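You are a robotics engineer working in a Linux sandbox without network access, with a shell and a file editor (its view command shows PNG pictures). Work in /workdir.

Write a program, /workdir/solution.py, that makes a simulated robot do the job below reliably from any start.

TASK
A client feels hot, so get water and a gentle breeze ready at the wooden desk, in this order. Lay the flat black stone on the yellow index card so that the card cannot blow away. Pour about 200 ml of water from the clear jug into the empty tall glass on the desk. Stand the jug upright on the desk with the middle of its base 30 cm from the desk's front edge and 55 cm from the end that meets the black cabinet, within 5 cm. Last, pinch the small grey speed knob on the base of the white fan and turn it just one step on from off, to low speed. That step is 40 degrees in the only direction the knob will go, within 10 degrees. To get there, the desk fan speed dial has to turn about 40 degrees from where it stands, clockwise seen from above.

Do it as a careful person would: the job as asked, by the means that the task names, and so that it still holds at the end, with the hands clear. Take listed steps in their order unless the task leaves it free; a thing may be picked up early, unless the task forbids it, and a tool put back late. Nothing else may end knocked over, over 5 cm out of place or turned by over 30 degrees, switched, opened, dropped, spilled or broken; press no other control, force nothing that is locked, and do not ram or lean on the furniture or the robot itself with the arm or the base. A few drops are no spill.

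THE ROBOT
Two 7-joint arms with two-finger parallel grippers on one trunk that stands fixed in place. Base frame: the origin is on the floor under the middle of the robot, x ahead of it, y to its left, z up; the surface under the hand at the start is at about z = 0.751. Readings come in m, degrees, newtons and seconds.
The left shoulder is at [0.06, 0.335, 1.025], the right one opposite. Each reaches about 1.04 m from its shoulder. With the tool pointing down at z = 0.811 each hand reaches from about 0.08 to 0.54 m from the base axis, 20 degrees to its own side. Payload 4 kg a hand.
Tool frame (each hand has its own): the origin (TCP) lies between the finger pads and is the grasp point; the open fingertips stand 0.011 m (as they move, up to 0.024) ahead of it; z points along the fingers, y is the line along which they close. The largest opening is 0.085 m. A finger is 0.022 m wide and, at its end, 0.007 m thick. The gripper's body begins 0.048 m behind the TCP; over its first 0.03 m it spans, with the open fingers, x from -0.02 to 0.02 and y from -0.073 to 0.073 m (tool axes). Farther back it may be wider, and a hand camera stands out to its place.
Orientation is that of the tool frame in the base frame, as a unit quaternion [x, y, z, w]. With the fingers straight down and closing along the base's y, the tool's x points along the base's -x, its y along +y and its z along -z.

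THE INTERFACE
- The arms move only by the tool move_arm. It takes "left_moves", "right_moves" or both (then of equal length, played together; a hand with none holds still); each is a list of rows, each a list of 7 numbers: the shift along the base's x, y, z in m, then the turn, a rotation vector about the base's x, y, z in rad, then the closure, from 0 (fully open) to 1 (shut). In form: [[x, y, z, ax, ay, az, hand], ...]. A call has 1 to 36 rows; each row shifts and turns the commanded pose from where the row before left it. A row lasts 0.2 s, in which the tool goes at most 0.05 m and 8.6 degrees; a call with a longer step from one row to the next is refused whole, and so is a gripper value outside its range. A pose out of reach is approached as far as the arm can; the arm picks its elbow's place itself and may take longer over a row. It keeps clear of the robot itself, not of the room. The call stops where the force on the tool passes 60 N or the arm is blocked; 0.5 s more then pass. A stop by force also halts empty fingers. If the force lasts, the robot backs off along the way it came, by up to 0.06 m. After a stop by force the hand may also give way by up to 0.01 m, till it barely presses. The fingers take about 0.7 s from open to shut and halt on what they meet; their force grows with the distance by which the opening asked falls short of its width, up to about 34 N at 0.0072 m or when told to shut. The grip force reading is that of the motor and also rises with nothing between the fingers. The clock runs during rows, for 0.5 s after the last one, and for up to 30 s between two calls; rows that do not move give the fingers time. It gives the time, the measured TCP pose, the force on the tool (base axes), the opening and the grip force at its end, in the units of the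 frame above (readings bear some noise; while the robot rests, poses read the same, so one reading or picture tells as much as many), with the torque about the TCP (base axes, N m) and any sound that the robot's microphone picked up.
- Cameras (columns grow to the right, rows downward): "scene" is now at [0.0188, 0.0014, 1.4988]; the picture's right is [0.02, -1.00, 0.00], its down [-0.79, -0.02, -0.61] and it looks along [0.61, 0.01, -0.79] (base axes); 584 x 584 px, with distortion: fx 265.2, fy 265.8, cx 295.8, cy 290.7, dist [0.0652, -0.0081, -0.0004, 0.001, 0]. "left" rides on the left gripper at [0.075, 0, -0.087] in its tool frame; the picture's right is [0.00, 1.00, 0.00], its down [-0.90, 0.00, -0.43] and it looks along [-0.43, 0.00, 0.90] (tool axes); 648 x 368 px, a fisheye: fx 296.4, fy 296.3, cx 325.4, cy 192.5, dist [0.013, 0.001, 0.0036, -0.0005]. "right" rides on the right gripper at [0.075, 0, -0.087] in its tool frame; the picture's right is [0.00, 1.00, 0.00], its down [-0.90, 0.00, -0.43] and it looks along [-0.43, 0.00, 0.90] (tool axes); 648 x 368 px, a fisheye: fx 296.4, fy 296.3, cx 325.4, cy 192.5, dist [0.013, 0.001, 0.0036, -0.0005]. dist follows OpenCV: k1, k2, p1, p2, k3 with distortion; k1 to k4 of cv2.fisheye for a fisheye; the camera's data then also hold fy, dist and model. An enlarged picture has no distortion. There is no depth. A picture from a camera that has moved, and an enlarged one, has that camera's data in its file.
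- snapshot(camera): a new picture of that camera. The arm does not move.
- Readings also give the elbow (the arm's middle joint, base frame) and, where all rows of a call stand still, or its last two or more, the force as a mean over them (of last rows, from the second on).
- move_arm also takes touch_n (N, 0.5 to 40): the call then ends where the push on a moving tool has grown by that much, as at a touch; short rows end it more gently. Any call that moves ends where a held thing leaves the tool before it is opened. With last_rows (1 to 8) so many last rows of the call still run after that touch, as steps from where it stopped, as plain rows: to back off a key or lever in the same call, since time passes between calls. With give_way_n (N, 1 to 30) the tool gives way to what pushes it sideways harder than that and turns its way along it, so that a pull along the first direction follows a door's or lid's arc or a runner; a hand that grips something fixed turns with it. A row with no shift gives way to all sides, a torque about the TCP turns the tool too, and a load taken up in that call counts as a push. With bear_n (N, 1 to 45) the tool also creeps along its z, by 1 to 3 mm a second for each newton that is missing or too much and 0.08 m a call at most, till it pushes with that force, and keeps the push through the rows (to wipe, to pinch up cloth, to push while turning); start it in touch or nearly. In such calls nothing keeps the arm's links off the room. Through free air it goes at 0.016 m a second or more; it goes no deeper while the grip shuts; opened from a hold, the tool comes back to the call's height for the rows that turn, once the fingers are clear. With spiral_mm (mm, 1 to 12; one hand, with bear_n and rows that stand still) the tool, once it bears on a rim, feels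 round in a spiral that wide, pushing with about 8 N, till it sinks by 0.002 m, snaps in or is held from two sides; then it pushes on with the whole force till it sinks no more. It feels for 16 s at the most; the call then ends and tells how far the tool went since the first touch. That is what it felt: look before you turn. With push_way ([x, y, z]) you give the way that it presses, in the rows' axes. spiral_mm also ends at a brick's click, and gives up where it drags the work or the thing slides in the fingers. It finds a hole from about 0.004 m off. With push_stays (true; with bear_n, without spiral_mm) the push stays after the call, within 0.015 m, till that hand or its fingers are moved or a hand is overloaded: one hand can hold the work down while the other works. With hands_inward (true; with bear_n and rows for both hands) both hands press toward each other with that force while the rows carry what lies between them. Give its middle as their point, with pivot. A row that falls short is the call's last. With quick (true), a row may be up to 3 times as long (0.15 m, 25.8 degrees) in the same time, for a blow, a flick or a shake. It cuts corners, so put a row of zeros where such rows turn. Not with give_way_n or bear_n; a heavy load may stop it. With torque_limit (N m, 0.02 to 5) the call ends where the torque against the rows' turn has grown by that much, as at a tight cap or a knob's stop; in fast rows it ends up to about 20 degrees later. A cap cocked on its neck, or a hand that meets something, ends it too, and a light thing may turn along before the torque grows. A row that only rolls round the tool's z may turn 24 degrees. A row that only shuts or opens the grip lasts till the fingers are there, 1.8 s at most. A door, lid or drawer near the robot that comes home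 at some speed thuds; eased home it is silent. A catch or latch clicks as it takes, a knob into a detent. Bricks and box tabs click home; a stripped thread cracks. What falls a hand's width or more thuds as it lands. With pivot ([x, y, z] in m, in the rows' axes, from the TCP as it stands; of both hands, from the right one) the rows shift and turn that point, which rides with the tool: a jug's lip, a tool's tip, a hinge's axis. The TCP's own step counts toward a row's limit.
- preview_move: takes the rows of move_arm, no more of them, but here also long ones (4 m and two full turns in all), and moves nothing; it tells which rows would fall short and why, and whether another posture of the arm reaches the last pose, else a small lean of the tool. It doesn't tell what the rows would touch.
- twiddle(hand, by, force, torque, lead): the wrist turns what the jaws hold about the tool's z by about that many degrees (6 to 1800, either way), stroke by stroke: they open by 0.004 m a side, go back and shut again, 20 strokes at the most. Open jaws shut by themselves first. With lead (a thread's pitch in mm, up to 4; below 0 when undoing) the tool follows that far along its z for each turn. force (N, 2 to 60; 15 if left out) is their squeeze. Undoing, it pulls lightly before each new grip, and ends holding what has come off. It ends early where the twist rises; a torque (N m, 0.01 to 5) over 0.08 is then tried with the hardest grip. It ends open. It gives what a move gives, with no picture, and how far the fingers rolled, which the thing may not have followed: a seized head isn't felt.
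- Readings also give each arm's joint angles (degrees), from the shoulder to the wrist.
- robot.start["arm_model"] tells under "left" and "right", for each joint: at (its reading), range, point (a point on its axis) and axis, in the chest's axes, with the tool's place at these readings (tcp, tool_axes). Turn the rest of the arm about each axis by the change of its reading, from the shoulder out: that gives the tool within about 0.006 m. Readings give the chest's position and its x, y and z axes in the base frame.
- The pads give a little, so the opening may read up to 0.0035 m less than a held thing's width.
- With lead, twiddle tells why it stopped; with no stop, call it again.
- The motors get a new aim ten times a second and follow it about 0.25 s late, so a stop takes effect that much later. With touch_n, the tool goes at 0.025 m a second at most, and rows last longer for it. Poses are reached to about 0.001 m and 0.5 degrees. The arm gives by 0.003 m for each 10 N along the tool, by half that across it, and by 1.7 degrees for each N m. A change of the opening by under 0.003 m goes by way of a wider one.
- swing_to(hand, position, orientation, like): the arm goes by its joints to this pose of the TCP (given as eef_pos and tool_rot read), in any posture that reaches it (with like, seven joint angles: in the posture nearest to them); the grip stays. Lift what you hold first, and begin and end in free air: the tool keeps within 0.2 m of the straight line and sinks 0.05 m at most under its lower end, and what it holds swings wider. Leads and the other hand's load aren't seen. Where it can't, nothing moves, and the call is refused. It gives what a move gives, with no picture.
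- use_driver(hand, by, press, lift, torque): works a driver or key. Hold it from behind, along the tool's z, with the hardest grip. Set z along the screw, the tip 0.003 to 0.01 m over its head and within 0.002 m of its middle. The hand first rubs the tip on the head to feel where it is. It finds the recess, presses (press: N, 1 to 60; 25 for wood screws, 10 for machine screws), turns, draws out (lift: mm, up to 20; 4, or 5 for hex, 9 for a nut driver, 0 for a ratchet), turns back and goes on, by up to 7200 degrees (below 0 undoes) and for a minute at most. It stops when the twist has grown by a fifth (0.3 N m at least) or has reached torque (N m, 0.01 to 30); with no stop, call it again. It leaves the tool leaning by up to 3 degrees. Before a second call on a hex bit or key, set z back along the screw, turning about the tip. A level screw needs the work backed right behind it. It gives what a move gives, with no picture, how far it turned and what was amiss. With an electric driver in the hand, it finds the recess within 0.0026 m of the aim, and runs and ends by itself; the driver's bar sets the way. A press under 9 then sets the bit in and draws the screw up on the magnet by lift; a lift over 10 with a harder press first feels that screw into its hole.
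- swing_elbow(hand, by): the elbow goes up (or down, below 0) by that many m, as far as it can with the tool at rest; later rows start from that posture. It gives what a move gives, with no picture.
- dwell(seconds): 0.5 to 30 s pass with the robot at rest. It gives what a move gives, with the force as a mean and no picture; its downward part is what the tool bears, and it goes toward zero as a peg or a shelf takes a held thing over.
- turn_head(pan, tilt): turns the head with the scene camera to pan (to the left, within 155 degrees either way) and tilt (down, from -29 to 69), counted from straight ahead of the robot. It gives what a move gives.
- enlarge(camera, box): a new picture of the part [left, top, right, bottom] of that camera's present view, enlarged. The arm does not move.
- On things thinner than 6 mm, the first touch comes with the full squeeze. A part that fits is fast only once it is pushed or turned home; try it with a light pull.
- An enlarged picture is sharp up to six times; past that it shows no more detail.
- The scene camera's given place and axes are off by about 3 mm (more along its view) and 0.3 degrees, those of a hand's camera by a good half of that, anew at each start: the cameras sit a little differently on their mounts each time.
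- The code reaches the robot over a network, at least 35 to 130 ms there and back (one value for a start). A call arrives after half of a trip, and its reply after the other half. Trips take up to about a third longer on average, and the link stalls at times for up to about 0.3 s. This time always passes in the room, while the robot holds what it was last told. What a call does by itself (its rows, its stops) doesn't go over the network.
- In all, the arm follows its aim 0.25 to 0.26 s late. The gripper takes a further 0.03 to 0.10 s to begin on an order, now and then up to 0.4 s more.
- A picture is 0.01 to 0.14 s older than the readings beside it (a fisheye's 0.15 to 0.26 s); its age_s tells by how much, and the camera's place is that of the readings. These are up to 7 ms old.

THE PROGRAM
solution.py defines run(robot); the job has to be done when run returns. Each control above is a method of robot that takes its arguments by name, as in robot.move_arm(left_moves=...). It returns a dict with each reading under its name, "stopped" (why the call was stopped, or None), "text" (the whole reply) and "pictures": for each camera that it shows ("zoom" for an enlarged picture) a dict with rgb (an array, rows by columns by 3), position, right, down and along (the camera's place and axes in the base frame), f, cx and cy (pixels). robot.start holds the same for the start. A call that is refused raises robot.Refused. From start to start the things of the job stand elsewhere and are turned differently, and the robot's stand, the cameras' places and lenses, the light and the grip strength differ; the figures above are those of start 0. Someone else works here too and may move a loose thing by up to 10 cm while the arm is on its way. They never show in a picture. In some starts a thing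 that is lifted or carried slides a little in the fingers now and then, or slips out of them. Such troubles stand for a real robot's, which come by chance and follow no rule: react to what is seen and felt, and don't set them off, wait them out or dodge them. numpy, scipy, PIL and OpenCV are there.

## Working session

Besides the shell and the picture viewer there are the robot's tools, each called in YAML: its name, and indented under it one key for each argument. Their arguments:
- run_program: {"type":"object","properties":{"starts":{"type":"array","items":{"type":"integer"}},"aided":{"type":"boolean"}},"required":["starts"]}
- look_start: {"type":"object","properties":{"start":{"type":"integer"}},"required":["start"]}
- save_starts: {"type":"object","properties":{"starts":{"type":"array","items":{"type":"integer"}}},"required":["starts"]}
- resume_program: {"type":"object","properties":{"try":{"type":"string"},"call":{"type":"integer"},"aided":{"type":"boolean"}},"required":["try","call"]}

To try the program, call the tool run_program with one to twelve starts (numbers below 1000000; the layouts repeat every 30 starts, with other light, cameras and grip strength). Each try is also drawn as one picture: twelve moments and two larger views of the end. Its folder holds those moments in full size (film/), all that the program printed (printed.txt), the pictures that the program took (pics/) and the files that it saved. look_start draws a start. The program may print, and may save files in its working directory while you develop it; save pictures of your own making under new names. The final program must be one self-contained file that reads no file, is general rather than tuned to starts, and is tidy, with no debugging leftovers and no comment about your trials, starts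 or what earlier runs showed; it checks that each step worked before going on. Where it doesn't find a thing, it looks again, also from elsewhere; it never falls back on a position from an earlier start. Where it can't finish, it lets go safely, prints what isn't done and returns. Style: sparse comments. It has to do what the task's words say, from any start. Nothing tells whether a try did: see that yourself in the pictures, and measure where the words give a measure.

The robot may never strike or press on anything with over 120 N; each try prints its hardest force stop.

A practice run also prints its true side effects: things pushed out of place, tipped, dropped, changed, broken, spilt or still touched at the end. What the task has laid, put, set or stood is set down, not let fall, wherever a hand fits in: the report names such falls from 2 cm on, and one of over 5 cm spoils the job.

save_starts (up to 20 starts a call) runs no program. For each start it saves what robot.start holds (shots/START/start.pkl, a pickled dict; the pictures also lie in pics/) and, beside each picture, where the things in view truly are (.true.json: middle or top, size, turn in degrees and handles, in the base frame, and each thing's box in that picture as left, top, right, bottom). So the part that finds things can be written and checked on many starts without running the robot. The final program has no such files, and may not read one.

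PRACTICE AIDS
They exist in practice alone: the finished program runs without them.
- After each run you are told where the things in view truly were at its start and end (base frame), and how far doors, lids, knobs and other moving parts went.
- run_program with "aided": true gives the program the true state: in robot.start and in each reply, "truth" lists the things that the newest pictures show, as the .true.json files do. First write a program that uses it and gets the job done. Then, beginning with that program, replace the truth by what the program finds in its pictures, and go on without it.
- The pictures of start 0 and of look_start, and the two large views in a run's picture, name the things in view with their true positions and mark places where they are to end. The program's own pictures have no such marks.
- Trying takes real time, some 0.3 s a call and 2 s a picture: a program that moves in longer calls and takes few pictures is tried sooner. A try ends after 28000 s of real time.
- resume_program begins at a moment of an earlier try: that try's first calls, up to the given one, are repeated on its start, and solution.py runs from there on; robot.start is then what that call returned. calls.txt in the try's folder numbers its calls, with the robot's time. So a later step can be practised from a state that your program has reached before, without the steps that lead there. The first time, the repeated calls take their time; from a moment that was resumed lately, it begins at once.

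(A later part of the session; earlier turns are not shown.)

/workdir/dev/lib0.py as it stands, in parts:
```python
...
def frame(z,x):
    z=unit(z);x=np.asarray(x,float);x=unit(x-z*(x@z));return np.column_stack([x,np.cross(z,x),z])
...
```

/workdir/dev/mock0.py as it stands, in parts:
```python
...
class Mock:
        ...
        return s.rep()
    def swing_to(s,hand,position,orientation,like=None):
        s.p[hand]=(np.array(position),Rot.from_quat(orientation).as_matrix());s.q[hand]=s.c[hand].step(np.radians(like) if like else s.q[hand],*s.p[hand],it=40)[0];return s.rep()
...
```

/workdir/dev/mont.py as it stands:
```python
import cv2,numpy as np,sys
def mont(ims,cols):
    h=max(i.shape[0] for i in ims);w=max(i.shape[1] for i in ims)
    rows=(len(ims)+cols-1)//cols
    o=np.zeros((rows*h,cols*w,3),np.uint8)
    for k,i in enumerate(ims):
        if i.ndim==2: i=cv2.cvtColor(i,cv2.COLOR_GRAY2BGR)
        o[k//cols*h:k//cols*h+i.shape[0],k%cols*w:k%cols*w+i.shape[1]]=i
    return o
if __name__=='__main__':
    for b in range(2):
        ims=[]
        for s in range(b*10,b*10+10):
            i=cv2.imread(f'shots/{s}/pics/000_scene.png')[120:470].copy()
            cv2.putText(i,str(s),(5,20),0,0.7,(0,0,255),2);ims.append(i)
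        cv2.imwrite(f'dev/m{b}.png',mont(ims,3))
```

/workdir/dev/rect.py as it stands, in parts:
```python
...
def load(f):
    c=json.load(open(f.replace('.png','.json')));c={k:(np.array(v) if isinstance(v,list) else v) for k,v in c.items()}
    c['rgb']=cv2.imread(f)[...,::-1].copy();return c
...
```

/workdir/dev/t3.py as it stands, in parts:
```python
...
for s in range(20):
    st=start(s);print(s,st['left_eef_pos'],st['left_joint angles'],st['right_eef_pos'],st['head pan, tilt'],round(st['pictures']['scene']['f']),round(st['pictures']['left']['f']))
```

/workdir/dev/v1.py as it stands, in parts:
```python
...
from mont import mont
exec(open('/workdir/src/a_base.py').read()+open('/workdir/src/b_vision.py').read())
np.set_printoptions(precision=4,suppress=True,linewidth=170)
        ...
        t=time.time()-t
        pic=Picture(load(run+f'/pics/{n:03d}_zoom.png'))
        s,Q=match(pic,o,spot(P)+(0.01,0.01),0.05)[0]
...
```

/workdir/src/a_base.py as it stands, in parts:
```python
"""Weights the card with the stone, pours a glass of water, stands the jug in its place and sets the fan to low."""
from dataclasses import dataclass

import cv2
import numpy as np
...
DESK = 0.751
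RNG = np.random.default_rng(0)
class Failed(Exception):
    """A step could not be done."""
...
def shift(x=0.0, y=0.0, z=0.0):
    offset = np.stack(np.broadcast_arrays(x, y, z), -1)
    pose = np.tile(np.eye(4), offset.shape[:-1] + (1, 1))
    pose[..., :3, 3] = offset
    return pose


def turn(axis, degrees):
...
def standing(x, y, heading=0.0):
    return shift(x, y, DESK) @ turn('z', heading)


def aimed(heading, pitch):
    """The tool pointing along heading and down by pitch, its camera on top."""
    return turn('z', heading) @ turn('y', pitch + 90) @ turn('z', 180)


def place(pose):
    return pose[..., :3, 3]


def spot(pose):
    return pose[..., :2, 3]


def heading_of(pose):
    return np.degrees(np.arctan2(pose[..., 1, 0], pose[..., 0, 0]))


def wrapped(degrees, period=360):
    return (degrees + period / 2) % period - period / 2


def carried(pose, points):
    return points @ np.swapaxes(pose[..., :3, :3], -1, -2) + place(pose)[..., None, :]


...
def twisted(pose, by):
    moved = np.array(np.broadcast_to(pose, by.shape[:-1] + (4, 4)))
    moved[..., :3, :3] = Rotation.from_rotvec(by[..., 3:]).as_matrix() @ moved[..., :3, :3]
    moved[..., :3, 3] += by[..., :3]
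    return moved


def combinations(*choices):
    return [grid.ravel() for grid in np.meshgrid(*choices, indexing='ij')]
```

View /workdir/dev/b.png

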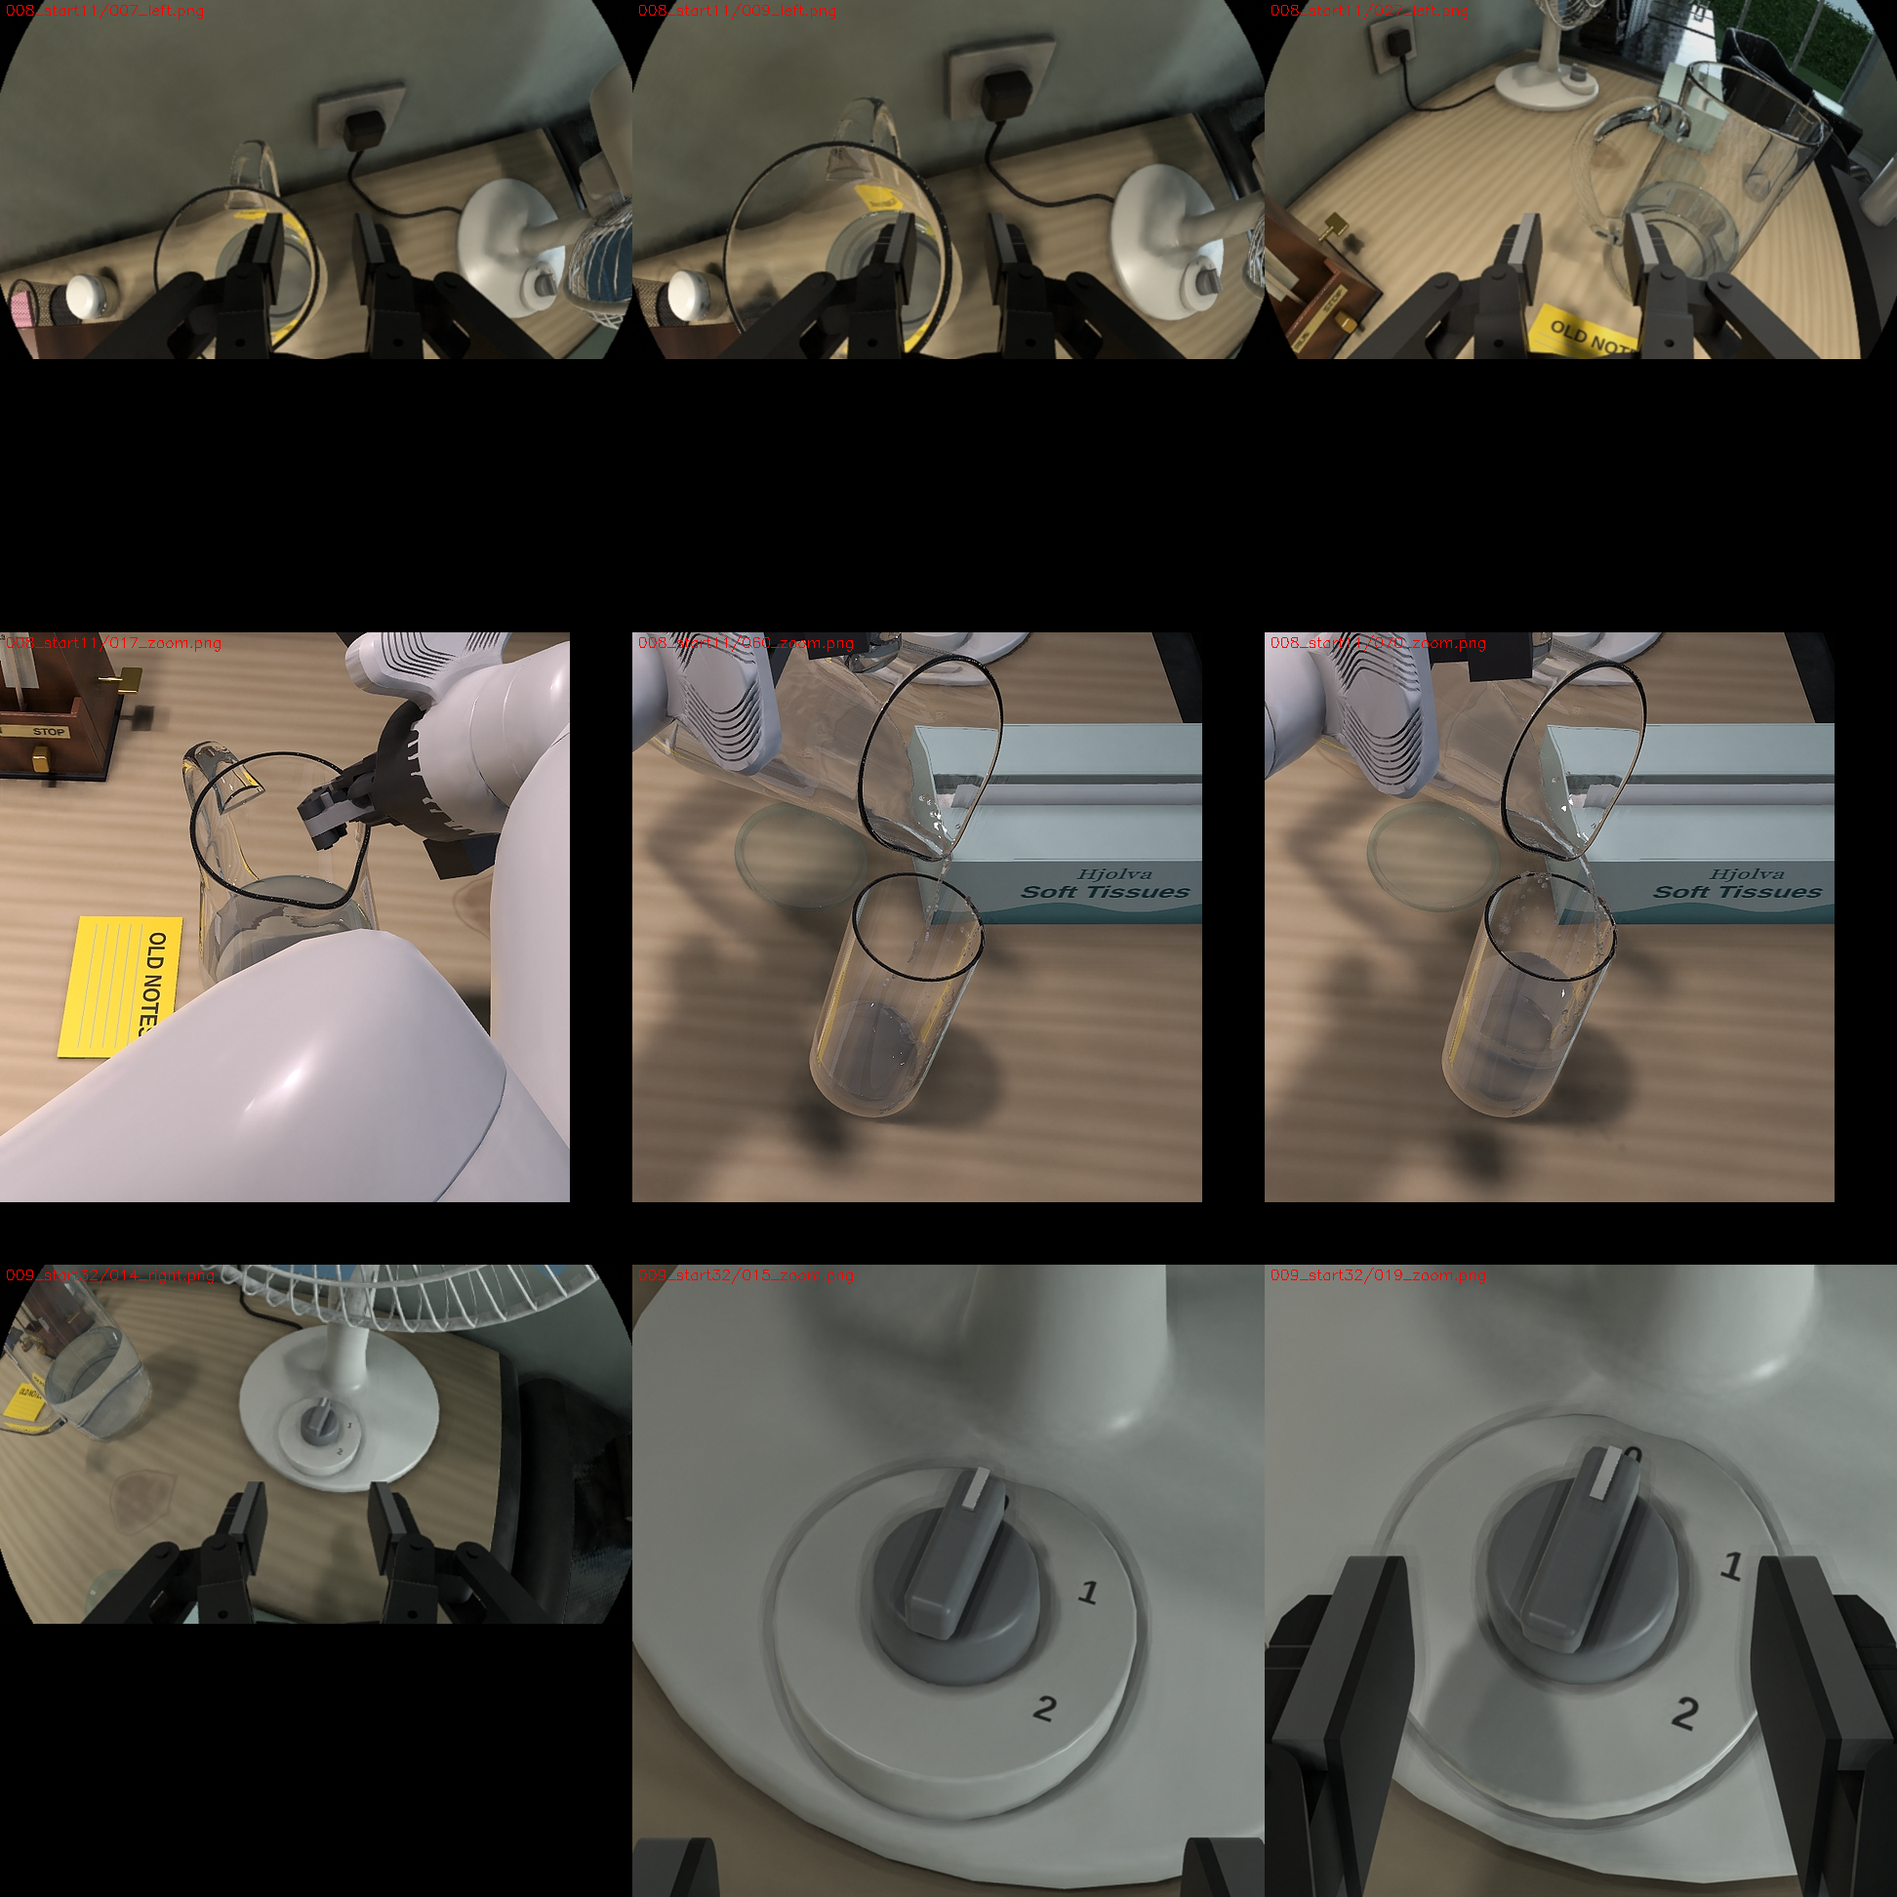

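```bash
cd /workdir && python - <<'EOF'
import re
p='src/a_base.py';s=open(p).read()
s=s.replace("from dataclasses import dataclass\n","from dataclasses import dataclass\nfrom types import SimpleNamespace\n")
open(p,'w').write(s)
EOF
cat > src/b_vision.py <<'EOF'


# Seeing

@dataclass(eq=False)
class Thing:
    """A thing's outline (a dark line, or an edge with the lower shade inside) and its bulk as upright cylinders."""
    name: str
    points: np.ndarray
    shade: tuple
    contrast: float
    width: float
    enough: float
    line: bool = False
    period: float = 360
    farthest: float = 1.1
    bulk: tuple = ()  # x, y, radius, bottom, top


AROUND = np.linspace(-np.pi, np.pi, 48, endpoint=False)


def ring(radius, height, squash=1.0):
    return np.stack(np.broadcast_arrays(radius * np.cos(AROUND), squash * radius * np.sin(AROUND), height), -1)


def oblong(length, width, height):
    corners = np.array([(-1, -1), (1, -1), (1, 1), (-1, 1), (-1, -1)]) * (length / 2, width / 2)
    sides = np.concatenate([np.linspace(a, b, 10)[1:-1] for a, b in zip(corners, corners[1:])])
    return np.column_stack([sides, np.full(len(sides), height)])


GREY = np.array([0.3, 0.5, 0.2])
CARD_SIZE = np.array([0.127, 0.076])
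JUG = Thing('jug', ring(0.0488 + 0.0131 * np.exp(-(AROUND / 0.346) ** 2), 0.209), GREY, 0.35, 0.003, 0.42, line=True,
            bulk=((0, 0, 0.062, 0, 0.21), (-0.085, 0, 0.028, 0.04, 0.19)))
GLASS = Thing('glass', ring(0.0332, 0.157), GREY, 0.35, 0.003, 0.42, line=True, period=0,
              bulk=((0, 0, 0.036, 0, 0.158),))
STONE = Thing('stone', ring(0.0375, 0.011, 0.755), (2, 0, -1), 0.9, 0.006, 0.62, period=180, farthest=0.82,
              bulk=((-0.009, 0, 0.029, 0, 0.024), (0.009, 0, 0.029, 0, 0.024)))
CARD = Thing('card', oblong(*CARD_SIZE, 0.002), (-0.5, -0.5, 1), 0.8, 0.005, 0.4, period=180,
             bulk=((-0.03, 0, 0.048, 0, 0.002), (0.03, 0, 0.048, 0, 0.002)))
FAN = Thing('fan', ring(0.108, 0.006), (1, 0, -1), 0.25, 0.006, 0.5, period=0,
            bulk=tuple((-0.02, y, 0.06, 0.12, 0.41) for y in (-0.085, 0, 0.085)))
KNOB = Thing('knob', ring(0.0152, np.where(np.cos(AROUND) < 0, 0.036, 0.05)), GREY, 0.4, 0.002, 0.45, period=0)
MARK = Thing('mark', np.linspace((0.006, 0, 0.058), (0.012, 0, 0.058), 8), -GREY, 0.5, 0.0025, 0.3, line=True)
LIP = shift(0.062, 0, 0.209)


def cylinders(things):
    """The bulk of things at their poses, in the base frame."""
    return np.array([(*spot(pose @ shift(x, y)), radius, DESK + bottom, DESK + top)
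                     for thing, pose in things.items() for x, y, radius, bottom, top in thing.bulk])


class Picture:
    def __init__(self, data, camera):
        self.data, self.camera = data, camera
        self.eye = np.array(data['position'], float)
        self.axes = np.array([data['right'], data['down'], data['along']], np.float32)
        self.light = np.log(data['rgb'].astype(np.float32) + 6)

    def project(self, points):
        data = self.data
        x, y, z = np.moveaxis((points - self.eye).astype(np.float32) @ self.axes.T, -1, 0)
        k = [float(value) for value in data.get('dist', ())]
        if data.get('model') == 'fisheye':
            radius = np.hypot(x, y) + 1e-9
            angle = np.arctan2(radius, z)
            scale = angle * np.polyval(k[::-1] + [1], angle ** 2) / radius
        else:
            scale = 1 / np.maximum(z, 1e-3)
            if k:
                scale *= np.polyval([k[4], k[1], k[0], 1], np.minimum((x * x + y * y) * scale ** 2, 4))
        pixels = [data['f'] * x * scale + data['cx'], data.get('fy', data['f']) * y * scale + data['cy']]
        return np.stack(pixels, -1).astype(np.float32)

    def pixels_across(self, length, near):
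        return length * self.data['f'] / max(0.1, norm(near - self.eye))

    def scorer(self, thing, near):
        """A function that tells, from 0 to 1, how much of the thing's outline shows at each of some poses."""
        reach = max(1.3, self.pixels_across(thing.width, near))
        image = cv2.GaussianBlur(self.light @ np.float32(thing.shade), (0, 0), 0.35 * reach)

        def score(poses):
            pixels = self.project(carried(poses, thing.points))
            along = np.roll(pixels, -1, 1) - np.roll(pixels, 1, 1)
            out = along[..., ::-1] * np.float32([-reach, reach]) / (np.hypot(along[..., :1], along[..., 1:]) + 1e-6)
            inner, outer = sample(image, pixels - out), sample(image, pixels + out)
            contrast = np.minimum(inner, outer) - sample(image, pixels) if thing.line else outer - inner
            return np.tanh(np.fmax(contrast, 0) / thing.contrast).mean(1)
        return score

    def matches(self, thing, near, reach, count=1):
        """The thing's likeliest poses on the desk within reach of a spot, as (score, pose)."""
        score = self.scorer(thing, centre_of(thing, near))
        pitch = thing.width * (0.8 if thing.line else 1.2)
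        x, y = (np.arange(low, high, pitch) for low, high in zip(near - reach, near + reach))
        grid = np.column_stack(combinations(x, y, np.arange(0, 180, 15) if thing.period == 180 else [0]))
        scores = np.concatenate([score(standing(*part.T)) for part in np.array_split(grid, len(grid) // 5000 + 1)])
        found = []
        for _ in range(count):
            seed = grid[scores.argmax()]
            scores[norm(grid[:, :2] - seed[:2], axis=1) < 0.04] = 0
            step = np.array([pitch, pitch, 10 if thing.period else 0])
            trials = seed + RNG.uniform(-1, 1, (3000, 3)) * (1.5 * pitch, 1.5 * pitch, thing.period / 2)
            best, top = climb(lambda values: score(standing(*values.T)), trials, step / 2)
            found.append((top, standing(*best)))
        return sorted(found, key=lambda each: -each[0])

    def find(self, thing, near, reach, hidden=0.0):
        """The thing's pose, or None. So large a share of its outline may be hidden."""
        score, pose = self.matches(thing, near, reach, 2 if reach > 0.05 else 1)[0]
        return pose if score > thing.enough * (1 - hidden) else None

    def find_held_jug(self, expected, tool):
        """The jug's pose in the fingers, where it may have swung a lot and slid a little, or None."""
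        mouth = expected @ shift(z=LIP[2, 3])
        score = self.scorer(JUG, place(mouth))
        spread = np.array([0.012, 0.012, 0.012, 0.08, 0.08, 0.08])

        def fit(changes):
            moves = twisted(mouth, changes) @ inv(mouth)
            slide = norm(place(moves @ tool) - place(tool), axis=1)
            return score(moves @ expected) - (slide / 0.045) ** 2 - (norm(changes[:, 3:], axis=1) / 0.9) ** 2

        best, top = climb(fit, spread * RNG.normal(size=(12000, 6)), spread / 3, 20)
        return twisted(mouth, best) @ inv(mouth) @ expected if top > 0.3 else None

    def pointer(self, knob):
        """The heading of the white mark on the knob, or None."""
        headings = np.arange(-130, 60.0)
        scores = self.scorer(MARK, centre_of(MARK, spot(knob)))(standing(*spot(knob), headings))
        if scores.max() < MARK.enough:
            return None
        return np.average(headings, weights=scores ** 2 * (abs(headings - headings[scores.argmax()]) < 20))


def sample(image, pixels):
    return cv2.remap(image, pixels, None, cv2.INTER_LINEAR, borderValue=(np.nan,) * 4)


def centre_of(thing, near):
    return np.array([*near, DESK + thing.points[:, 2].mean()])


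def climb(score, trials, step, rounds=14):
    """The best of the trials, bettered by ever smaller random steps, and its score."""
    for _ in range(rounds):
        best = trials[np.argsort(-score(trials))[:20]]
        trials = np.concatenate([best, np.repeat(best, 15, 0) + step * RNG.normal(size=(300, len(step)))])
        step = step * 0.02 ** (1 / rounds)
    scores = score(trials)
    return trials[scores.argmax()], scores.max()


class Eyes:
    def __init__(self, robot):
        self.robot, self.pan, self.head = robot, None, None

    def face(self, pan):
        if pan != self.pan:
            self.robot.turn_head(pan=pan, tilt=52)
            self.pan, self.head = pan, self.snapshot('scene')
        return self.head

    def snapshot(self, camera):
        return Picture(self.robot.snapshot(camera=camera)['pictures'][camera], camera)

    def enlarged(self, view, middle, half):
        size = np.array(view.light.shape[1::-1])
        half = np.clip(half, 20, size.min() / 2)
        middle = np.clip(middle, half, size - half)
        box = [int(edge) for edge in (*(middle - half), *(middle + half))]
        return Picture(self.robot.enlarge(camera=view.camera, box=box)['pictures']['zoom'], view.camera)

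    def overview(self):
        data = self.head.data
        return self.enlarged(self.head, (data['cx'], data['cy']), 0.78 * data['f'])

    def close_up(self, point, radius, view=None):
        view = view or self.head
        return self.enlarged(view, view.project(point), view.pixels_across(radius, point))

    def glance(self, thing, near, reach, view=None):
        radius = reach + norm(thing.points[:, :2], axis=1).max() + 0.02
        return self.close_up(centre_of(thing, near), radius, view).find(thing, near, reach)

    def search(self, thing, view):
        """Looks all over the desk, and then closely at the likeliest places."""
        picture = self.overview() if view is self.head else view
        middle, reach = np.array([(0.16 + thing.farthest) / 2, 0]), np.array([(thing.farthest - 0.16) / 2, 0.52])
        for _, guess in picture.matches(thing, middle, reach, 5):
            pose = self.glance(thing, spot(guess), 0.04, view)
            if pose is not None:
                return pose
        return None
EOF
cat > src/c_desk.py <<'EOF'


class Desk:
    """The desk's edges and a rough height map of what stays on it, from one picture of the head camera."""
    CELL = 0.005
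    LOW = (0.1, -0.75)
    HEIGHTS = (0.02, 0.05, 0.075, 0.1, 0.24)
    END_CAP = 0.058  # the dark, rounded end of the top, beyond the wood

    def __init__(self, picture, loose):
        x, y = np.meshgrid(*(np.arange(low, low + size, self.CELL) for low, size in zip(self.LOW, (1.1, 1.6))),
                           indexing='ij')
        cells = np.dstack([x, y, np.full_like(x, DESK)])
        light = sample(cv2.GaussianBlur(picture.light, (0, 0), 1), picture.project(cells))
        warmth = light[..., 0] - light[..., 2]
        wood = (abs(x - 0.5) < 0.2) & (abs(y) < 0.35) & np.isfinite(warmth)
        lit = light[..., 1] > np.median(light[wood, 1]) - 1.1
        redder = warmth - np.median(warmth[wood])
        trend = np.dstack([np.ones_like(x), x, y, x * y, y * y])
        for _ in range(3):
            labels, _ = ndimage.label(ndimage.binary_opening((abs(redder) < 0.13) & lit, iterations=2))
            wood = labels == np.bincount(labels[labels > 0]).argmax()
            redder = warmth - trend @ np.linalg.lstsq(trend[wood], warmth[wood], rcond=None)[0]

        columns, rows = (wood.sum(0) > 30) & (abs(y[0]) < 0.4), wood.sum(1) > 30
        slope = stats.siegelslopes(np.where(wood, x, 9).min(0)[columns], y[0, columns])[0]
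        self.inward = np.array([1, -slope]) / np.hypot(1, slope)
        self.leftward = np.array([-self.inward[1], self.inward[0]])
        depth, along = cells[..., :2] @ self.inward, cells[..., :2] @ self.leftward
        self.front = np.median(np.where(wood, depth, 9).min(0)[columns])
        self.back = np.percentile(np.where(wood, depth, 0).max(0)[columns], 70)
        self.end = np.percentile(np.where(wood, along, 9).min(1)[rows], 25) - self.END_CAP
        if not 0.6 < self.back - self.front < 1.0 or not self.LOW[1] < self.end < -0.2:
            raise Failed("the desk's edges are not to be seen")

        for *middle, radius, bottom, top in cylinders(loose):
            points = np.concatenate([ring(radius + 0.02, bottom), ring(radius + 0.02, top)]) + (*middle, 0)
            shadow = picture.eye + (points - picture.eye) * (DESK - picture.eye[2]) / (points - picture.eye)[:, 2:]
            hull = cv2.convexHull(np.int32((shadow[:, 1::-1] - self.LOW[::-1]) / self.CELL))
            covered = cv2.fillConvexPoly(np.zeros(x.shape, np.uint8), hull, 1) > 0
            wood |= covered & ((top < DESK + 0.05) | (redder < 0.2))
        on_top = (depth > self.front + 0.01) & (depth < self.back - 0.01) & (along > self.end + self.END_CAP + 0.01)
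        clutter = ndimage.binary_opening(~wood & on_top & np.isfinite(warmth))

        # A thing is no taller than its silhouette allows; only those that reach up to the wall count as tall.
        labels, _ = ndimage.label(clutter)
        tall = clutter & np.isin(labels, labels[depth > self.back - 0.03])
        gaps = []
        for below in (0,) + self.HEIGHTS[:-1]:
            stretch = (picture.eye[2] - DESK) / (picture.eye[2] - DESK - below)
            behind = picture.eye[:2] + (cells[..., :2] - picture.eye[:2]) * stretch
            clutter = clutter & self.lookup(~wood, behind) & (tall if below == self.HEIGHTS[-2] else True)
            gaps.append(ndimage.distance_transform_edt(~clutter) * self.CELL)
        self.gaps = np.dstack(gaps)

    def lookup(self, grid, spots):
        index = np.clip(np.rint((spots - self.LOW) / self.CELL).astype(int), 0, np.array(grid.shape[:2]) - 1)
        return grid[index[..., 0], index[..., 1]]

    def at(self, from_front, from_end):
        return (np.multiply.outer(self.front + from_front, self.inward)
                + np.multiply.outer(self.end + from_end, self.leftward))

    def room(self, points):
        """How far the points are from the wall and from the things that stay where they are."""
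        above = np.maximum(points[..., 2:] - DESK - self.HEIGHTS, 0)
        nearest = np.sqrt((self.lookup(self.gaps, points[..., :2]) ** 2 + above ** 2).min(-1))
        return np.minimum(nearest, self.back + 0.03 - points[..., :2] @ self.inward)
EOF
cat > dev/v2.py <<'EOF'
import sys,time,glob,pickle,json
sys.path.insert(0,'/workdir/dev')
from rect import load
from mont import mont
exec(''.join(open(f).read() for f in sorted(glob.glob('/workdir/src/*.py'))))
np.set_printoptions(precision=4,suppress=True,linewidth=170)
NAMES={'jug':'water jug','glass':'tall glass','stone':'spa stone','card':'index card','knob':'desk fan speed dial','fan':'desk fan speed dial'}
def pic(f): return Picture(load(f),'x')
def truth_of(run):
    L=pickle.load(open(run+'/log.pkl','rb'))
    return {t['name']:t for t in [o for n,k,o,w,c in L if n=='snapshot'][0]['truth']}
def true_pose(T,o):
    t=T[NAMES[o.name]]
    P=standing(*t['centre'][:2],t.get('yaw',0))
    if o.name=='jug': P=P@shift(-0.023)@turn('z',180)
    if o.name=='fan': P=P@shift(0.07)
    return P
def draw(pic,o,P,im=None,col=(0,0,255)):
    if im is None: im=np.clip(pic.data['rgb'][...,::-1]*1.3,0,255).astype(np.uint8).copy()
    for u in pic.project(carried(P,o.points)): cv2.circle(im,(int(round(u[0]*8)),int(round(u[1]*8))),10,col,-1,cv2.LINE_AA,3)
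    return im
def tool_of(o,h):
    P=shift(*o[h+'_eef_pos']);P[:3,:3]=Rotation.from_quat(o[h+'_tool_rot']).as_matrix();return P
EOF
cat > dev/d3.py <<'EOF'
from v2 import *
ims=[]
for run in sorted(glob.glob('/workdir/runs/009_*')):
    p=pic(run+'/pics/005_zoom.png');T=truth_of(run)
    P={o:p.matches(o,spot(true_pose(T,o)),0.03)[0][1] for o in (JUG,GLASS,STONE,CARD)}
    t=time.time()
    d=Desk(p,P)
    top=np.array(T['desk']['top'][:2])
    print(run[-2:],round(time.time()-t,2),d.inward,np.array([d.front,d.back,d.end])-(top-(0.72,0.297))[[0,0,1]],d.at(0.3,0.55)-(top-(0.22,0.25)))
    H=((d.gaps==0)*50).sum(-1)
    ims.append(cv2.resize(cv2.applyColorMap(H[::-1,::-1].astype(np.uint8),cv2.COLORMAP_JET),None,fx=1.5,fy=1.5,interpolation=0))
    t=time.time()
    for o in (GLASS,JUG,STONE,CARD,FAN):
        middle, reach = np.array([(0.16 + o.farthest) / 2, 0]), np.array([(o.farthest - 0.16) / 2, 0.52])
        print('   ',o.name,[(round(float(s),2),round(float(norm(spot(Q)-spot(true_pose(T,o)))),3)) for s,Q in p.matches(o,middle,reach,4)],end='')
    print(round(time.time()-t,1))
cv2.imwrite('/workdir/dev/a.png',mont(ims,3))
EOF
cd dev && python d3.py
```

```text
32 0.14 [ 1. -0.] [ 0.205  1.    -0.503] [0.005 0.   ]
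    glass [(0.87, 0.002), (0.45, 0.66), (0.41, 0.766), (0.28, 0.522)]    jug [(0.62, 0.007), (0.33, 0.562), (0.29, 0.467), (0.26, 0.085)]    stone [(0.84, 0.001), (0.6, 0.59), (0.58, 0.683), (0.55, 0.56)]    card [(0.84, 0.004), (0.42, 0.029), (0.39, 0.03), (0.37, 0.037)]    fan [(0.7, 0.002), (0.44, 0.8), (0.41, 0.266), (0.38, 0.644)]11.2
33 0.13 [ 1. -0.] [ 0.2    1.    -0.503] [0. 0.]
    glass [(0.89, 0.002), (0.44, 0.733), (0.4, 0.831), (0.27, 0.765)]    jug [(0.6, 0.003), (0.33, 0.255), (0.25, 0.209), (0.22, 0.25)]    stone [(0.87, 0.005), (0.57, 0.728), (0.56, 0.784), (0.51, 0.38)]    card [(0.79, 0.002), (0.54, 0.007), (0.35, 0.036), (0.25, 0.526)]    fan [(0.7, 0.002), (0.44, 0.802), (0.39, 0.275), (0.36, 0.784)]9.4
34 0.14 [ 1. -0.] [ 0.205  0.985 -0.498] [0.005 0.005]
    glass [(0.75, 0.006), (0.45, 0.796), (0.35, 0.715), (0.24, 0.417)]    jug [(0.58, 0.011), (0.32, 0.266), (0.25, 0.369), (0.19, 0.322)]    stone [(0.85, 0.004), (0.63, 0.773), (0.61, 0.837), (0.56, 0.491)]    card [(0.8, 0.005), (0.38, 0.023), (0.35, 0.037), (0.35, 0.04)]    fan [(0.69, 0.01), (0.4, 0.797), (0.39, 0.275), (0.34, 0.626)]9.7
36 0.13 [ 1. -0.] [ 0.205   0.9715 -0.503 ] [0.005 0.   ]
    glass [(0.94, 0.004), (0.47, 0.725), (0.44, 0.831), (0.28, 0.644)]    jug [(0.64, 0.006), (0.37, 0.489), (0.35, 0.216), (0.26, 0.419)]    stone [(0.85, 0.002), (0.61, 0.589), (0.58, 0.47), (0.51, 0.546)]    card [(0.8, 0.004), (0.44, 0.013), (0.42, 0.017), (0.27, 0.403)]    fan [(0.72, 0.005), (0.45, 0.8), (0.4, 0.263), (0.37, 0.649)]10.5
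42 0.16 [ 1. -0.] [ 0.2    0.995 -0.508] [ 0.    -0.005]
    glass [(0.35, 0.002), (0.3, 0.875), (0.23, 0.792), (0.22, 0.436)]    jug [(0.7, 0.004), (0.3, 0.15), (0.24, 0.303), (0.22, 0.262)]    stone [(0.88, 0.008), (0.6, 0.889), (0.48, 0.184), (0.48, 0.445)]    card [(0.79, 0.006), (0.62, 0.01), (0.44, 0.012), (0.26, 0.209)]    fan [(0.72, 0.008), (0.39, 0.789), (0.35, 0.552), (0.35, 0.254)]10.7
43 0.15 [ 1. -0.] [ 0.195  0.97  -0.498] [-0.005  0.005]
    glass [(0.77, 0.008), (0.43, 0.636), (0.25, 0.622), (0.22, 0.502)]    jug [(0.54, 0.016), (0.31, 0.195), (0.23, 0.357), (0.2, 0.502)]    stone [(0.87, 0.015), (0.58, 0.785), (0.56, 0.753), (0.44, 0.809)]    card [(0.79, 0.013), (0.38, 0.015), (0.35, 0.046), (0.34, 0.046)]    fan [(0.69, 0.021), (0.37, 0.795), (0.37, 0.287), (0.32, 0.509)]10.9
46 0.13 [ 1. -0.] [ 0.195  0.99  -0.503] [-0.005  0.   ]
    glass [(0.81, 0.007), (0.37, 0.819), (0.34, 0.72), (0.27, 0.549)]    jug [(0.56, 0.005), (0.33, 0.19), (0.25, 0.301), (0.2, 0.357)]    stone [(0.75, 0.007), (0.6, 0.729), (0.6, 0.616), (0.49, 0.569)]    card [(0.8, 0.007), (0.45, 0.017), (0.35, 0.036), (0.35, 0.027)]    fan [(0.7, 0.01), (0.43, 0.804), (0.38, 0.281), (0.34, 0.651)]10.5
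49 0.13 [ 1. -0.] [ 0.2    0.995 -0.508] [ 0.    -0.005]
    glass [(0.7, 0.002), (0.43, 0.667), (0.22, 0.562), (0.22, 0.818)]    jug [(0.44, 0.005), (0.29, 0.135), (0.18, 0.49), (0.15, 0.517)]    stone [(0.77, 0.006), (0.63, 0.626), (0.61, 0.579), (0.55, 0.515)]    card [(0.79, 0.003), (0.49, 0.012), (0.43, 0.012), (0.27, 0.418)]    fan [(0.73, 0.006), (0.41, 0.27), (0.4, 0.789), (0.35, 0.642)]10.7
```

View /workdir/dev/a.png

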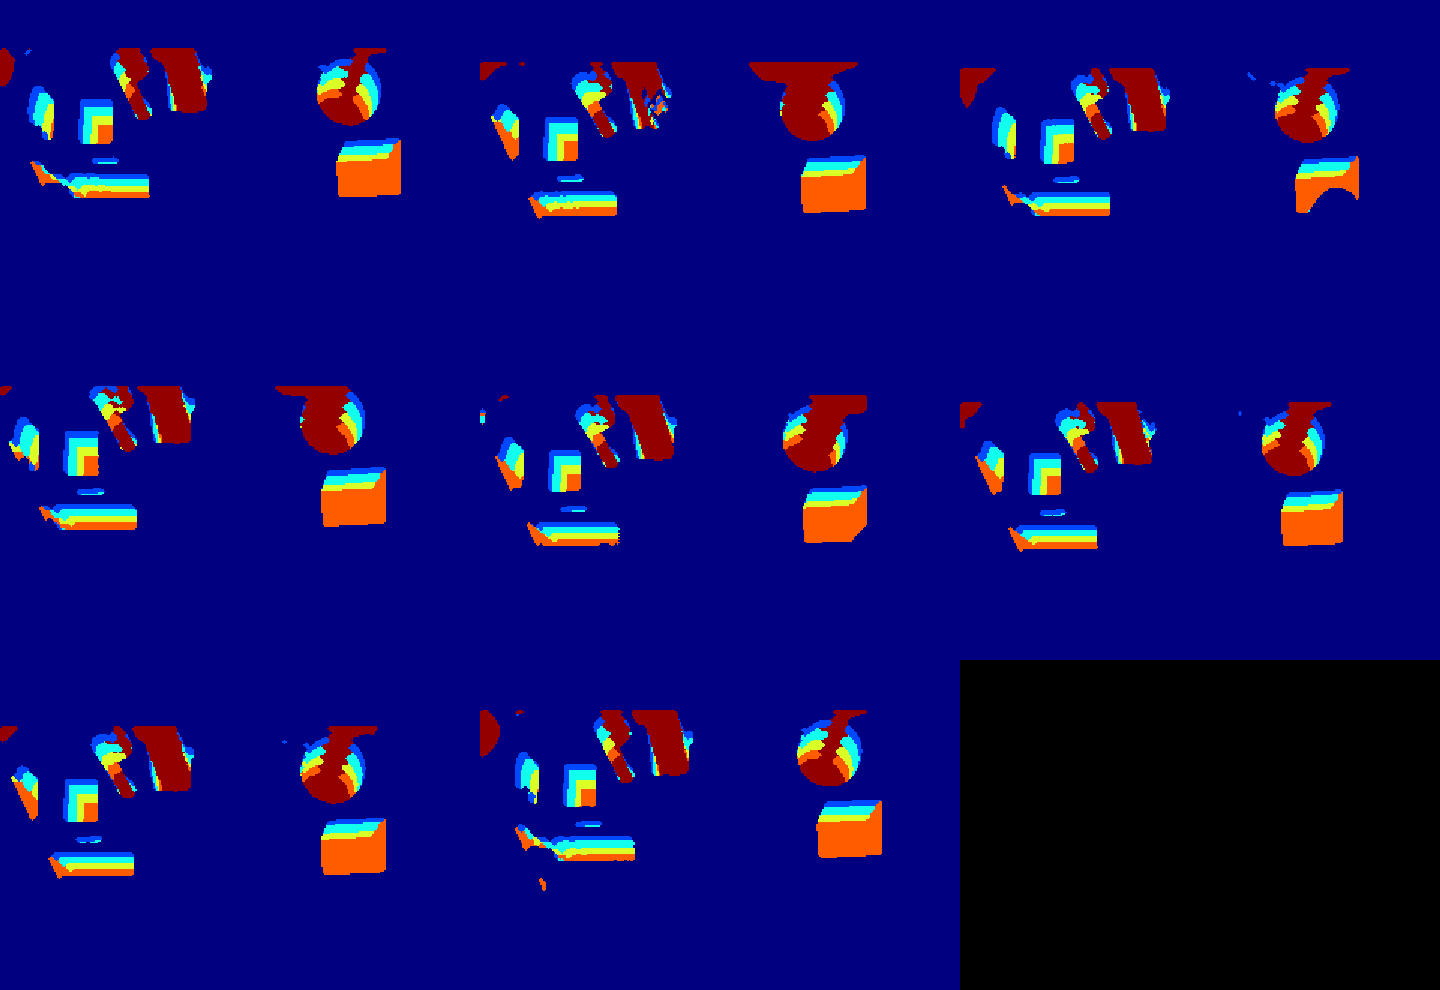

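```bash
cd /workdir/dev && cat > d4.py <<'EOF'
from v2 import *
run='/workdir/runs/008_start11'
L=pickle.load(open(run+'/log.pkl','rb'))
T={t['name']:t for t in L[2][2]['truth']}
J=true_pose(T,JUG);G=true_pose(T,GLASS)
ims=[]
for n in (7,9):
    p=pic(run+f'/pics/{n:03d}_left.png');s,Q=p.matches(JUG,spot(J)+0.01,0.12,2)[0];print(n,s,spot(Q)-spot(J),wrapped(heading_of(Q)-heading_of(J)));ims.append(draw(p,JUG,Q))
T={t['name']:t for t in L[21][2]['truth']};J=true_pose(T,JUG)
p=pic(run+'/pics/027_left.png');s,Q=p.matches(JUG,spot(J)+0.01,0.12,2)[0];print(27,s,spot(Q)-spot(J),wrapped(heading_of(Q)-heading_of(J)));ims.append(draw(p,JUG,Q))
grip=turn('z',180)@shift(0.1015,0,0.13)@turn('y',8)@aimed(-90,20)
for n in (37,60,65,70):
    p=pic(run+f'/pics/{n:03d}_zoom.png');o=L[n-2][2];tool=tool_of(o,'left');E=tool@inv(grip)
    j=[t for t in o['truth'] if t['name']=='water jug'][0]
    for k in range(2):
        t=time.time();Q=p.find_held_jug(E,tool);t=time.time()-t
        g=p.find(GLASS,spot(G),0.05)
        print(n,round(t,2),'tilt',np.degrees(np.arccos(E[2,2])).round(1),np.degrees(np.arccos(Q[2,2])).round(1),j['tilt'],'lip-glass exp',place(E@LIP)-place(G),'seen',place(Q@LIP)-place(g),'glass',spot(g)-spot(G),'centre',place(Q@shift(-0.023,0,0.105))-j['centre'])
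    ims.append(draw(p,JUG,Q,draw(p,JUG,E,col=(255,0,0))))
for s in (32,33,34,36):
    run=f'/workdir/runs/009_start{s}';K=true_pose(truth_of(run),KNOB)
    for n in ('014_right','015_zoom','018_right','019_zoom','022_right','028_right'):
        p=pic(run+f'/pics/{n}.png');sc,Q=p.matches(KNOB,spot(K)+0.005,0.03)[0];a=p.pointer(Q)
        print(s,n,round(sc,2),spot(Q)-spot(K),a)
        if s==32 and n[:3] in('015','028'): ims.append(draw(p,MARK,standing(*spot(Q),a or 0),draw(p,KNOB,Q)))
cv2.imwrite('/workdir/dev/b.png',mont(ims,3))
EOF
python d4.py
```

```text
7 0.61541945 [ 0.0007 -0.001 ] -22.715411131779916
9 0.510384 [ 0.0013 -0.0005] -54.20955753021224
27 0.3108801 [ 0.0639 -0.116 ] -75.25078689496377
37 0.32 tilt 60.9 52.9 59 lip-glass exp [0.0116 0.0063 0.1938] seen [0.0108 0.0126 0.2162] glass [-0.0021  0.0038] centre [0.0003 0.0106 0.0062]
37 0.28 tilt 60.9 50.7 59 lip-glass exp [0.0116 0.0063 0.1938] seen [-0.0085  0.0261  0.223 ] glass [-0.0021  0.0038] centre [-0.015   0.0176  0.0072]Traceback (most recent call last):
  File "/workdir/dev/d4.py", line 18, in <module>
    print(n,round(t,2),'tilt',np.degrees(np.arccos(E[2,2])).round(1),np.degrees(np.arccos(Q[2,2])).round(1),j['tilt'],'lip-glass exp',place(E@LIP)-place(G),'seen',place(Q@LIP)-place(g),'glass',spot(g)-spot(G),'centre',place(Q@shift(-0.023,0,0.105))-j['centre'])
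                                                                                          ~^^^^^
TypeError: 'NoneType' object is not subscriptable
```

```bash
cd /workdir/dev && sed -n '30,40p;56,62p' ../runs/008_start11/calls.txt | cut -c1-120; python - <<'EOF'
import pickle
L=pickle.load(open('/workdir/runs/008_start11/log.pkl','rb'))
print([(i,n) for i,(n,*_) in enumerate(L) if n in('enlarge','snapshot')])
EOF
```

```text
30 73.7 s move_arm
31 77.3 s dwell
32 79.5 s move_arm
33 83.1 s dwell
34 84.6 s move_arm
35 88.2 s dwell
36 89.7 s move_arm
37 93.4 s dwell
38 94.8 s move_arm
39 98.5 s dwell
40 99.9 s move_arm
56 143.1 s move_arm
57 145.6 s move_arm
58 147.8 s move_arm
59 149.3 s move_arm
60 150.5 s move_arm
61 152.6 s move_arm
62 155.0 s move_arm
[(1, 'snapshot'), (4, 'snapshot'), (6, 'snapshot'), (12, 'enlarge'), (16, 'snapshot'), (20, 'snapshot'), (27, 'enlarge'), (43, 'enlarge'), (47, 'enlarge'), (51, 'enlarge'), (62, 'enlarge'), (64, 'snapshot'), (66, 'snapshot')]
```

```bash
cd /workdir/dev && sed -i 's/L\[2\]\[2\]/L[1][2]/; s/L\[21\]\[2\]/L[16][2]/; s/for n in (37,60,65,70):/for n,i in ((37,27),(60,43),(65,47),(70,51)):/; s/o=L\[n-2\]\[2\]/o=L[i-1][2]/' d4.py && python d4.py
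```

```text
7 0.61541945 [ 0.0007 -0.001 ] -22.715411131779916
9 0.510384 [ 0.0013 -0.0005] -54.20955753021224
27 0.3108801 [ 0.0639 -0.116 ] -75.25078689496377
37 0.34 tilt 44.9 46.6 46 lip-glass exp [0.0182 0.011  0.2079] seen [0.0239 0.006  0.1991] glass [-0.0021  0.0038] centre [-0.0012  0.0014 -0.0025]
37 0.34 tilt 44.9 46.7 46 lip-glass exp [0.0182 0.011  0.2079] seen [0.0241 0.0059 0.199 ] glass [-0.0021  0.0038] centre [-0.001   0.0013 -0.0024]
60 0.3 tilt 69.6 67.8 67 lip-glass exp [0.0106 0.0058 0.1949] seen [ 0.0171 -0.007   0.1948] glass [-0.0021  0.0036] centre [-0.0014  0.0016 -0.0017]
60 0.31 tilt 69.6 67.9 67 lip-glass exp [0.0106 0.0058 0.1949] seen [ 0.017  -0.007   0.1948] glass [-0.0021  0.0036] centre [-0.0014  0.0016 -0.0016]
65 0.31 tilt 72.6 70.8 70 lip-glass exp [0.011  0.006  0.1941] seen [ 0.0177 -0.0074  0.1944] glass [-0.0022  0.0037] centre [-0.0018  0.0022 -0.0016]
65 0.28 tilt 72.6 70.7 70 lip-glass exp [0.011  0.006  0.1941] seen [ 0.0177 -0.0075  0.1944] glass [-0.0022  0.0037] centre [-0.0018  0.0022 -0.0019]
70 0.24 tilt 75.6 73.7 73 lip-glass exp [0.0108 0.0056 0.1954] seen [ 0.0168 -0.0076  0.1962] glass [-0.0021  0.0037] centre [-0.002   0.0018 -0.0014]
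70 0.22 tilt 75.6 73.7 73 lip-glass exp [0.0108 0.0056 0.1954] seen [ 0.0165 -0.0076  0.1964] glass [-0.0021  0.0037] centre [-0.0023  0.002  -0.0014]
32 014_right 0.65 [0.0021 0.0004] None
32 015_zoom 0.61 [ 0.0003 -0.002 ] -12.412229558236747
32 018_right 0.55 [-0.0013  0.0008] None
32 019_zoom 0.59 [-0.0031  0.0018] None
32 022_right 0.63 [ 0.009  -0.0166] -126.63056826457907
32 028_right 0.59 [0.0092 0.0176] NoneTraceback (most recent call last):
  File "/workdir/dev/d4.py", line 23, in <module>
    p=pic(run+f'/pics/{n}.png');sc,Q=p.matches(KNOB,spot(K)+0.005,0.03)[0];a=p.pointer(Q)
  File "/workdir/dev/v2.py", line 8, in pic
    def pic(f): return Picture(load(f),'x')
                               ~~~~^^^
  File "/workdir/dev/rect.py", line 5, in load
    c=json.load(open(f.replace('.png','.json')));c={k:(np.array(v) if isinstance(v,list) else v) for k,v in c.items()}
                ~~~~^^^^^^^^^^^^^^^^^^^^^^^^^^^
FileNotFoundError: [Errno 2] No such file or directory: '/workdir/runs/009_start33/pics/014_right.json'
```

```bash
cd /workdir/dev && ls ../runs/009_start3{3,4,6}/pics | grep png | tr '\n' ' '; cat > d5.py <<'EOF'
from v2 import *
ims=[]
for f in sorted(glob.glob('/workdir/runs/009_start3*/pics/0[12]*.png')):
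    n=int(f.split('/')[-1][:3])
    if n<11 or n>19 and n<23: continue
    run=f.split('/pics')[0];K=true_pose(truth_of(run),KNOB)
    p=pic(f);sc,Q=p.matches(KNOB,spot(K)+0.005,0.03)[0];a=p.pointer(Q)
    print(f[-26:],round(sc,2),spot(Q)-spot(K),a,p.pointer(K),p.eye)
    if 'zoom' in f and n in(11,15,16,17): ims.append(draw(p,MARK,standing(*spot(K),0),draw(p,KNOB,K)))
cv2.imwrite('/workdir/dev/b.png',mont(ims[:6],3))
EOF
python d5.py
```

```text
000_left.png 000_right.png 000_scene.png 004_scene.png 005_zoom.png 006_zoom.png 007_zoom.png 008_zoom.png 009_zoom.png 010_zoom.png 011_zoom.png 015_right.png 016_zoom.png 018_right.png 019_zoom.png 022_right.png 029_right.png 000_left.png 000_right.png 000_scene.png 004_scene.png 005_zoom.png 006_zoom.png 007_zoom.png 008_zoom.png 009_zoom.png 010_zoom.png 011_zoom.png 015_right.png 016_zoom.png 018_right.png 019_zoom.png 022_right.png 029_right.png 000_left.png 000_right.png 000_scene.png 004_scene.png 005_zoom.png 006_zoom.png 007_zoom.png 008_zoom.png 009_zoom.png 010_zoom.png 011_zoom.png 014_right.png 015_zoom.png 018_right.png 019_zoom.png 022_right.png 028_right.png _start32/pics/011_zoom.png 0.66 [-0.0007 -0.0007] None None [0.0191 0.0001 1.4992]
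start32/pics/014_right.png 0.65 [0.0021 0.0005] None None [ 0.7    -0.352   0.9982]
_start32/pics/015_zoom.png 0.61 [ 0.0003 -0.002 ] -12.425999788003157 None [ 0.6999 -0.352   0.9979]
start32/pics/018_right.png 0.55 [-0.0013  0.0008] None 1.8524912059786205 [ 0.7667 -0.3275  0.9419]
_start32/pics/019_zoom.png 0.59 [-0.0031  0.0018] None 5.198336683375346 [ 0.7666 -0.3274  0.942 ]
start32/pics/028_right.png 0.59 [0.0092 0.0176] None -35.709786828123 [ 0.789  -0.3003  0.9238]
_start33/pics/011_zoom.png 0.66 [-0.0027  0.0022] None None [ 0.0191 -0.      1.4993]
start33/pics/015_right.png 0.71 [-0.0005  0.0018] None None [ 0.6413 -0.2607  1.0074]
_start33/pics/016_zoom.png 0.65 [-0.0014 -0.0004] None None [ 0.6412 -0.2608  1.0073]
start33/pics/018_right.png 0.56 [-0.0018  0.0026] None 3.762598086930749 [ 0.7131 -0.2615  0.9514]
_start33/pics/019_zoom.png 0.58 [-0.0025  0.0047] None 6.89917327772691 [ 0.713  -0.2613  0.9515]
start33/pics/029_right.png 0.62 [0.0221 0.0103] None -32.998841441741675 [ 0.7392 -0.2434  0.9367]
_start34/pics/011_zoom.png 0.65 [-0.0082  0.0059] None None [0.0191 0.0001 1.4992]
start34/pics/015_right.png 0.64 [-0.0006  0.0022] None None [ 0.646  -0.354   0.9985]
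_start34/pics/016_zoom.png 0.62 [-0.0018 -0.0004] -11.991725740169986 None [ 0.646  -0.3539  0.9984]
start34/pics/018_right.png 0.58 [-0.0019  0.0022] None 10.988864908066418 [ 0.7123 -0.3294  0.9423]
_start34/pics/019_zoom.png 0.56 [-0.0029  0.0026] None 10.595814316893183 [ 0.7123 -0.3294  0.9423]
start34/pics/029_right.png 0.58 [-0.0046 -0.0177] None None [ 0.7351 -0.3003  0.9231]
_start36/pics/011_zoom.png 0.65 [0.0019 0.0017] None None [ 0.0191 -0.0002  1.4992]
start36/pics/014_right.png 0.72 [0.0006 0.0015] None None [ 0.6883 -0.2587  1.0073]
_start36/pics/015_zoom.png 0.7 [-0.0016 -0.0008] None None [ 0.6881 -0.2587  1.007 ]
start36/pics/018_right.png 0.58 [-0.0016 -0.0003] None -3.0417782302959524 [ 0.7601 -0.2583  0.9509]
_start36/pics/019_zoom.png 0.57 [-0.003  -0.0008] None -2.859049624016621 [ 0.76   -0.2583  0.951 ]
start36/pics/028_right.png 0.62 [0.0158 0.011 ] None -44.6045402852565 [ 0.787  -0.2401  0.934 ]
```

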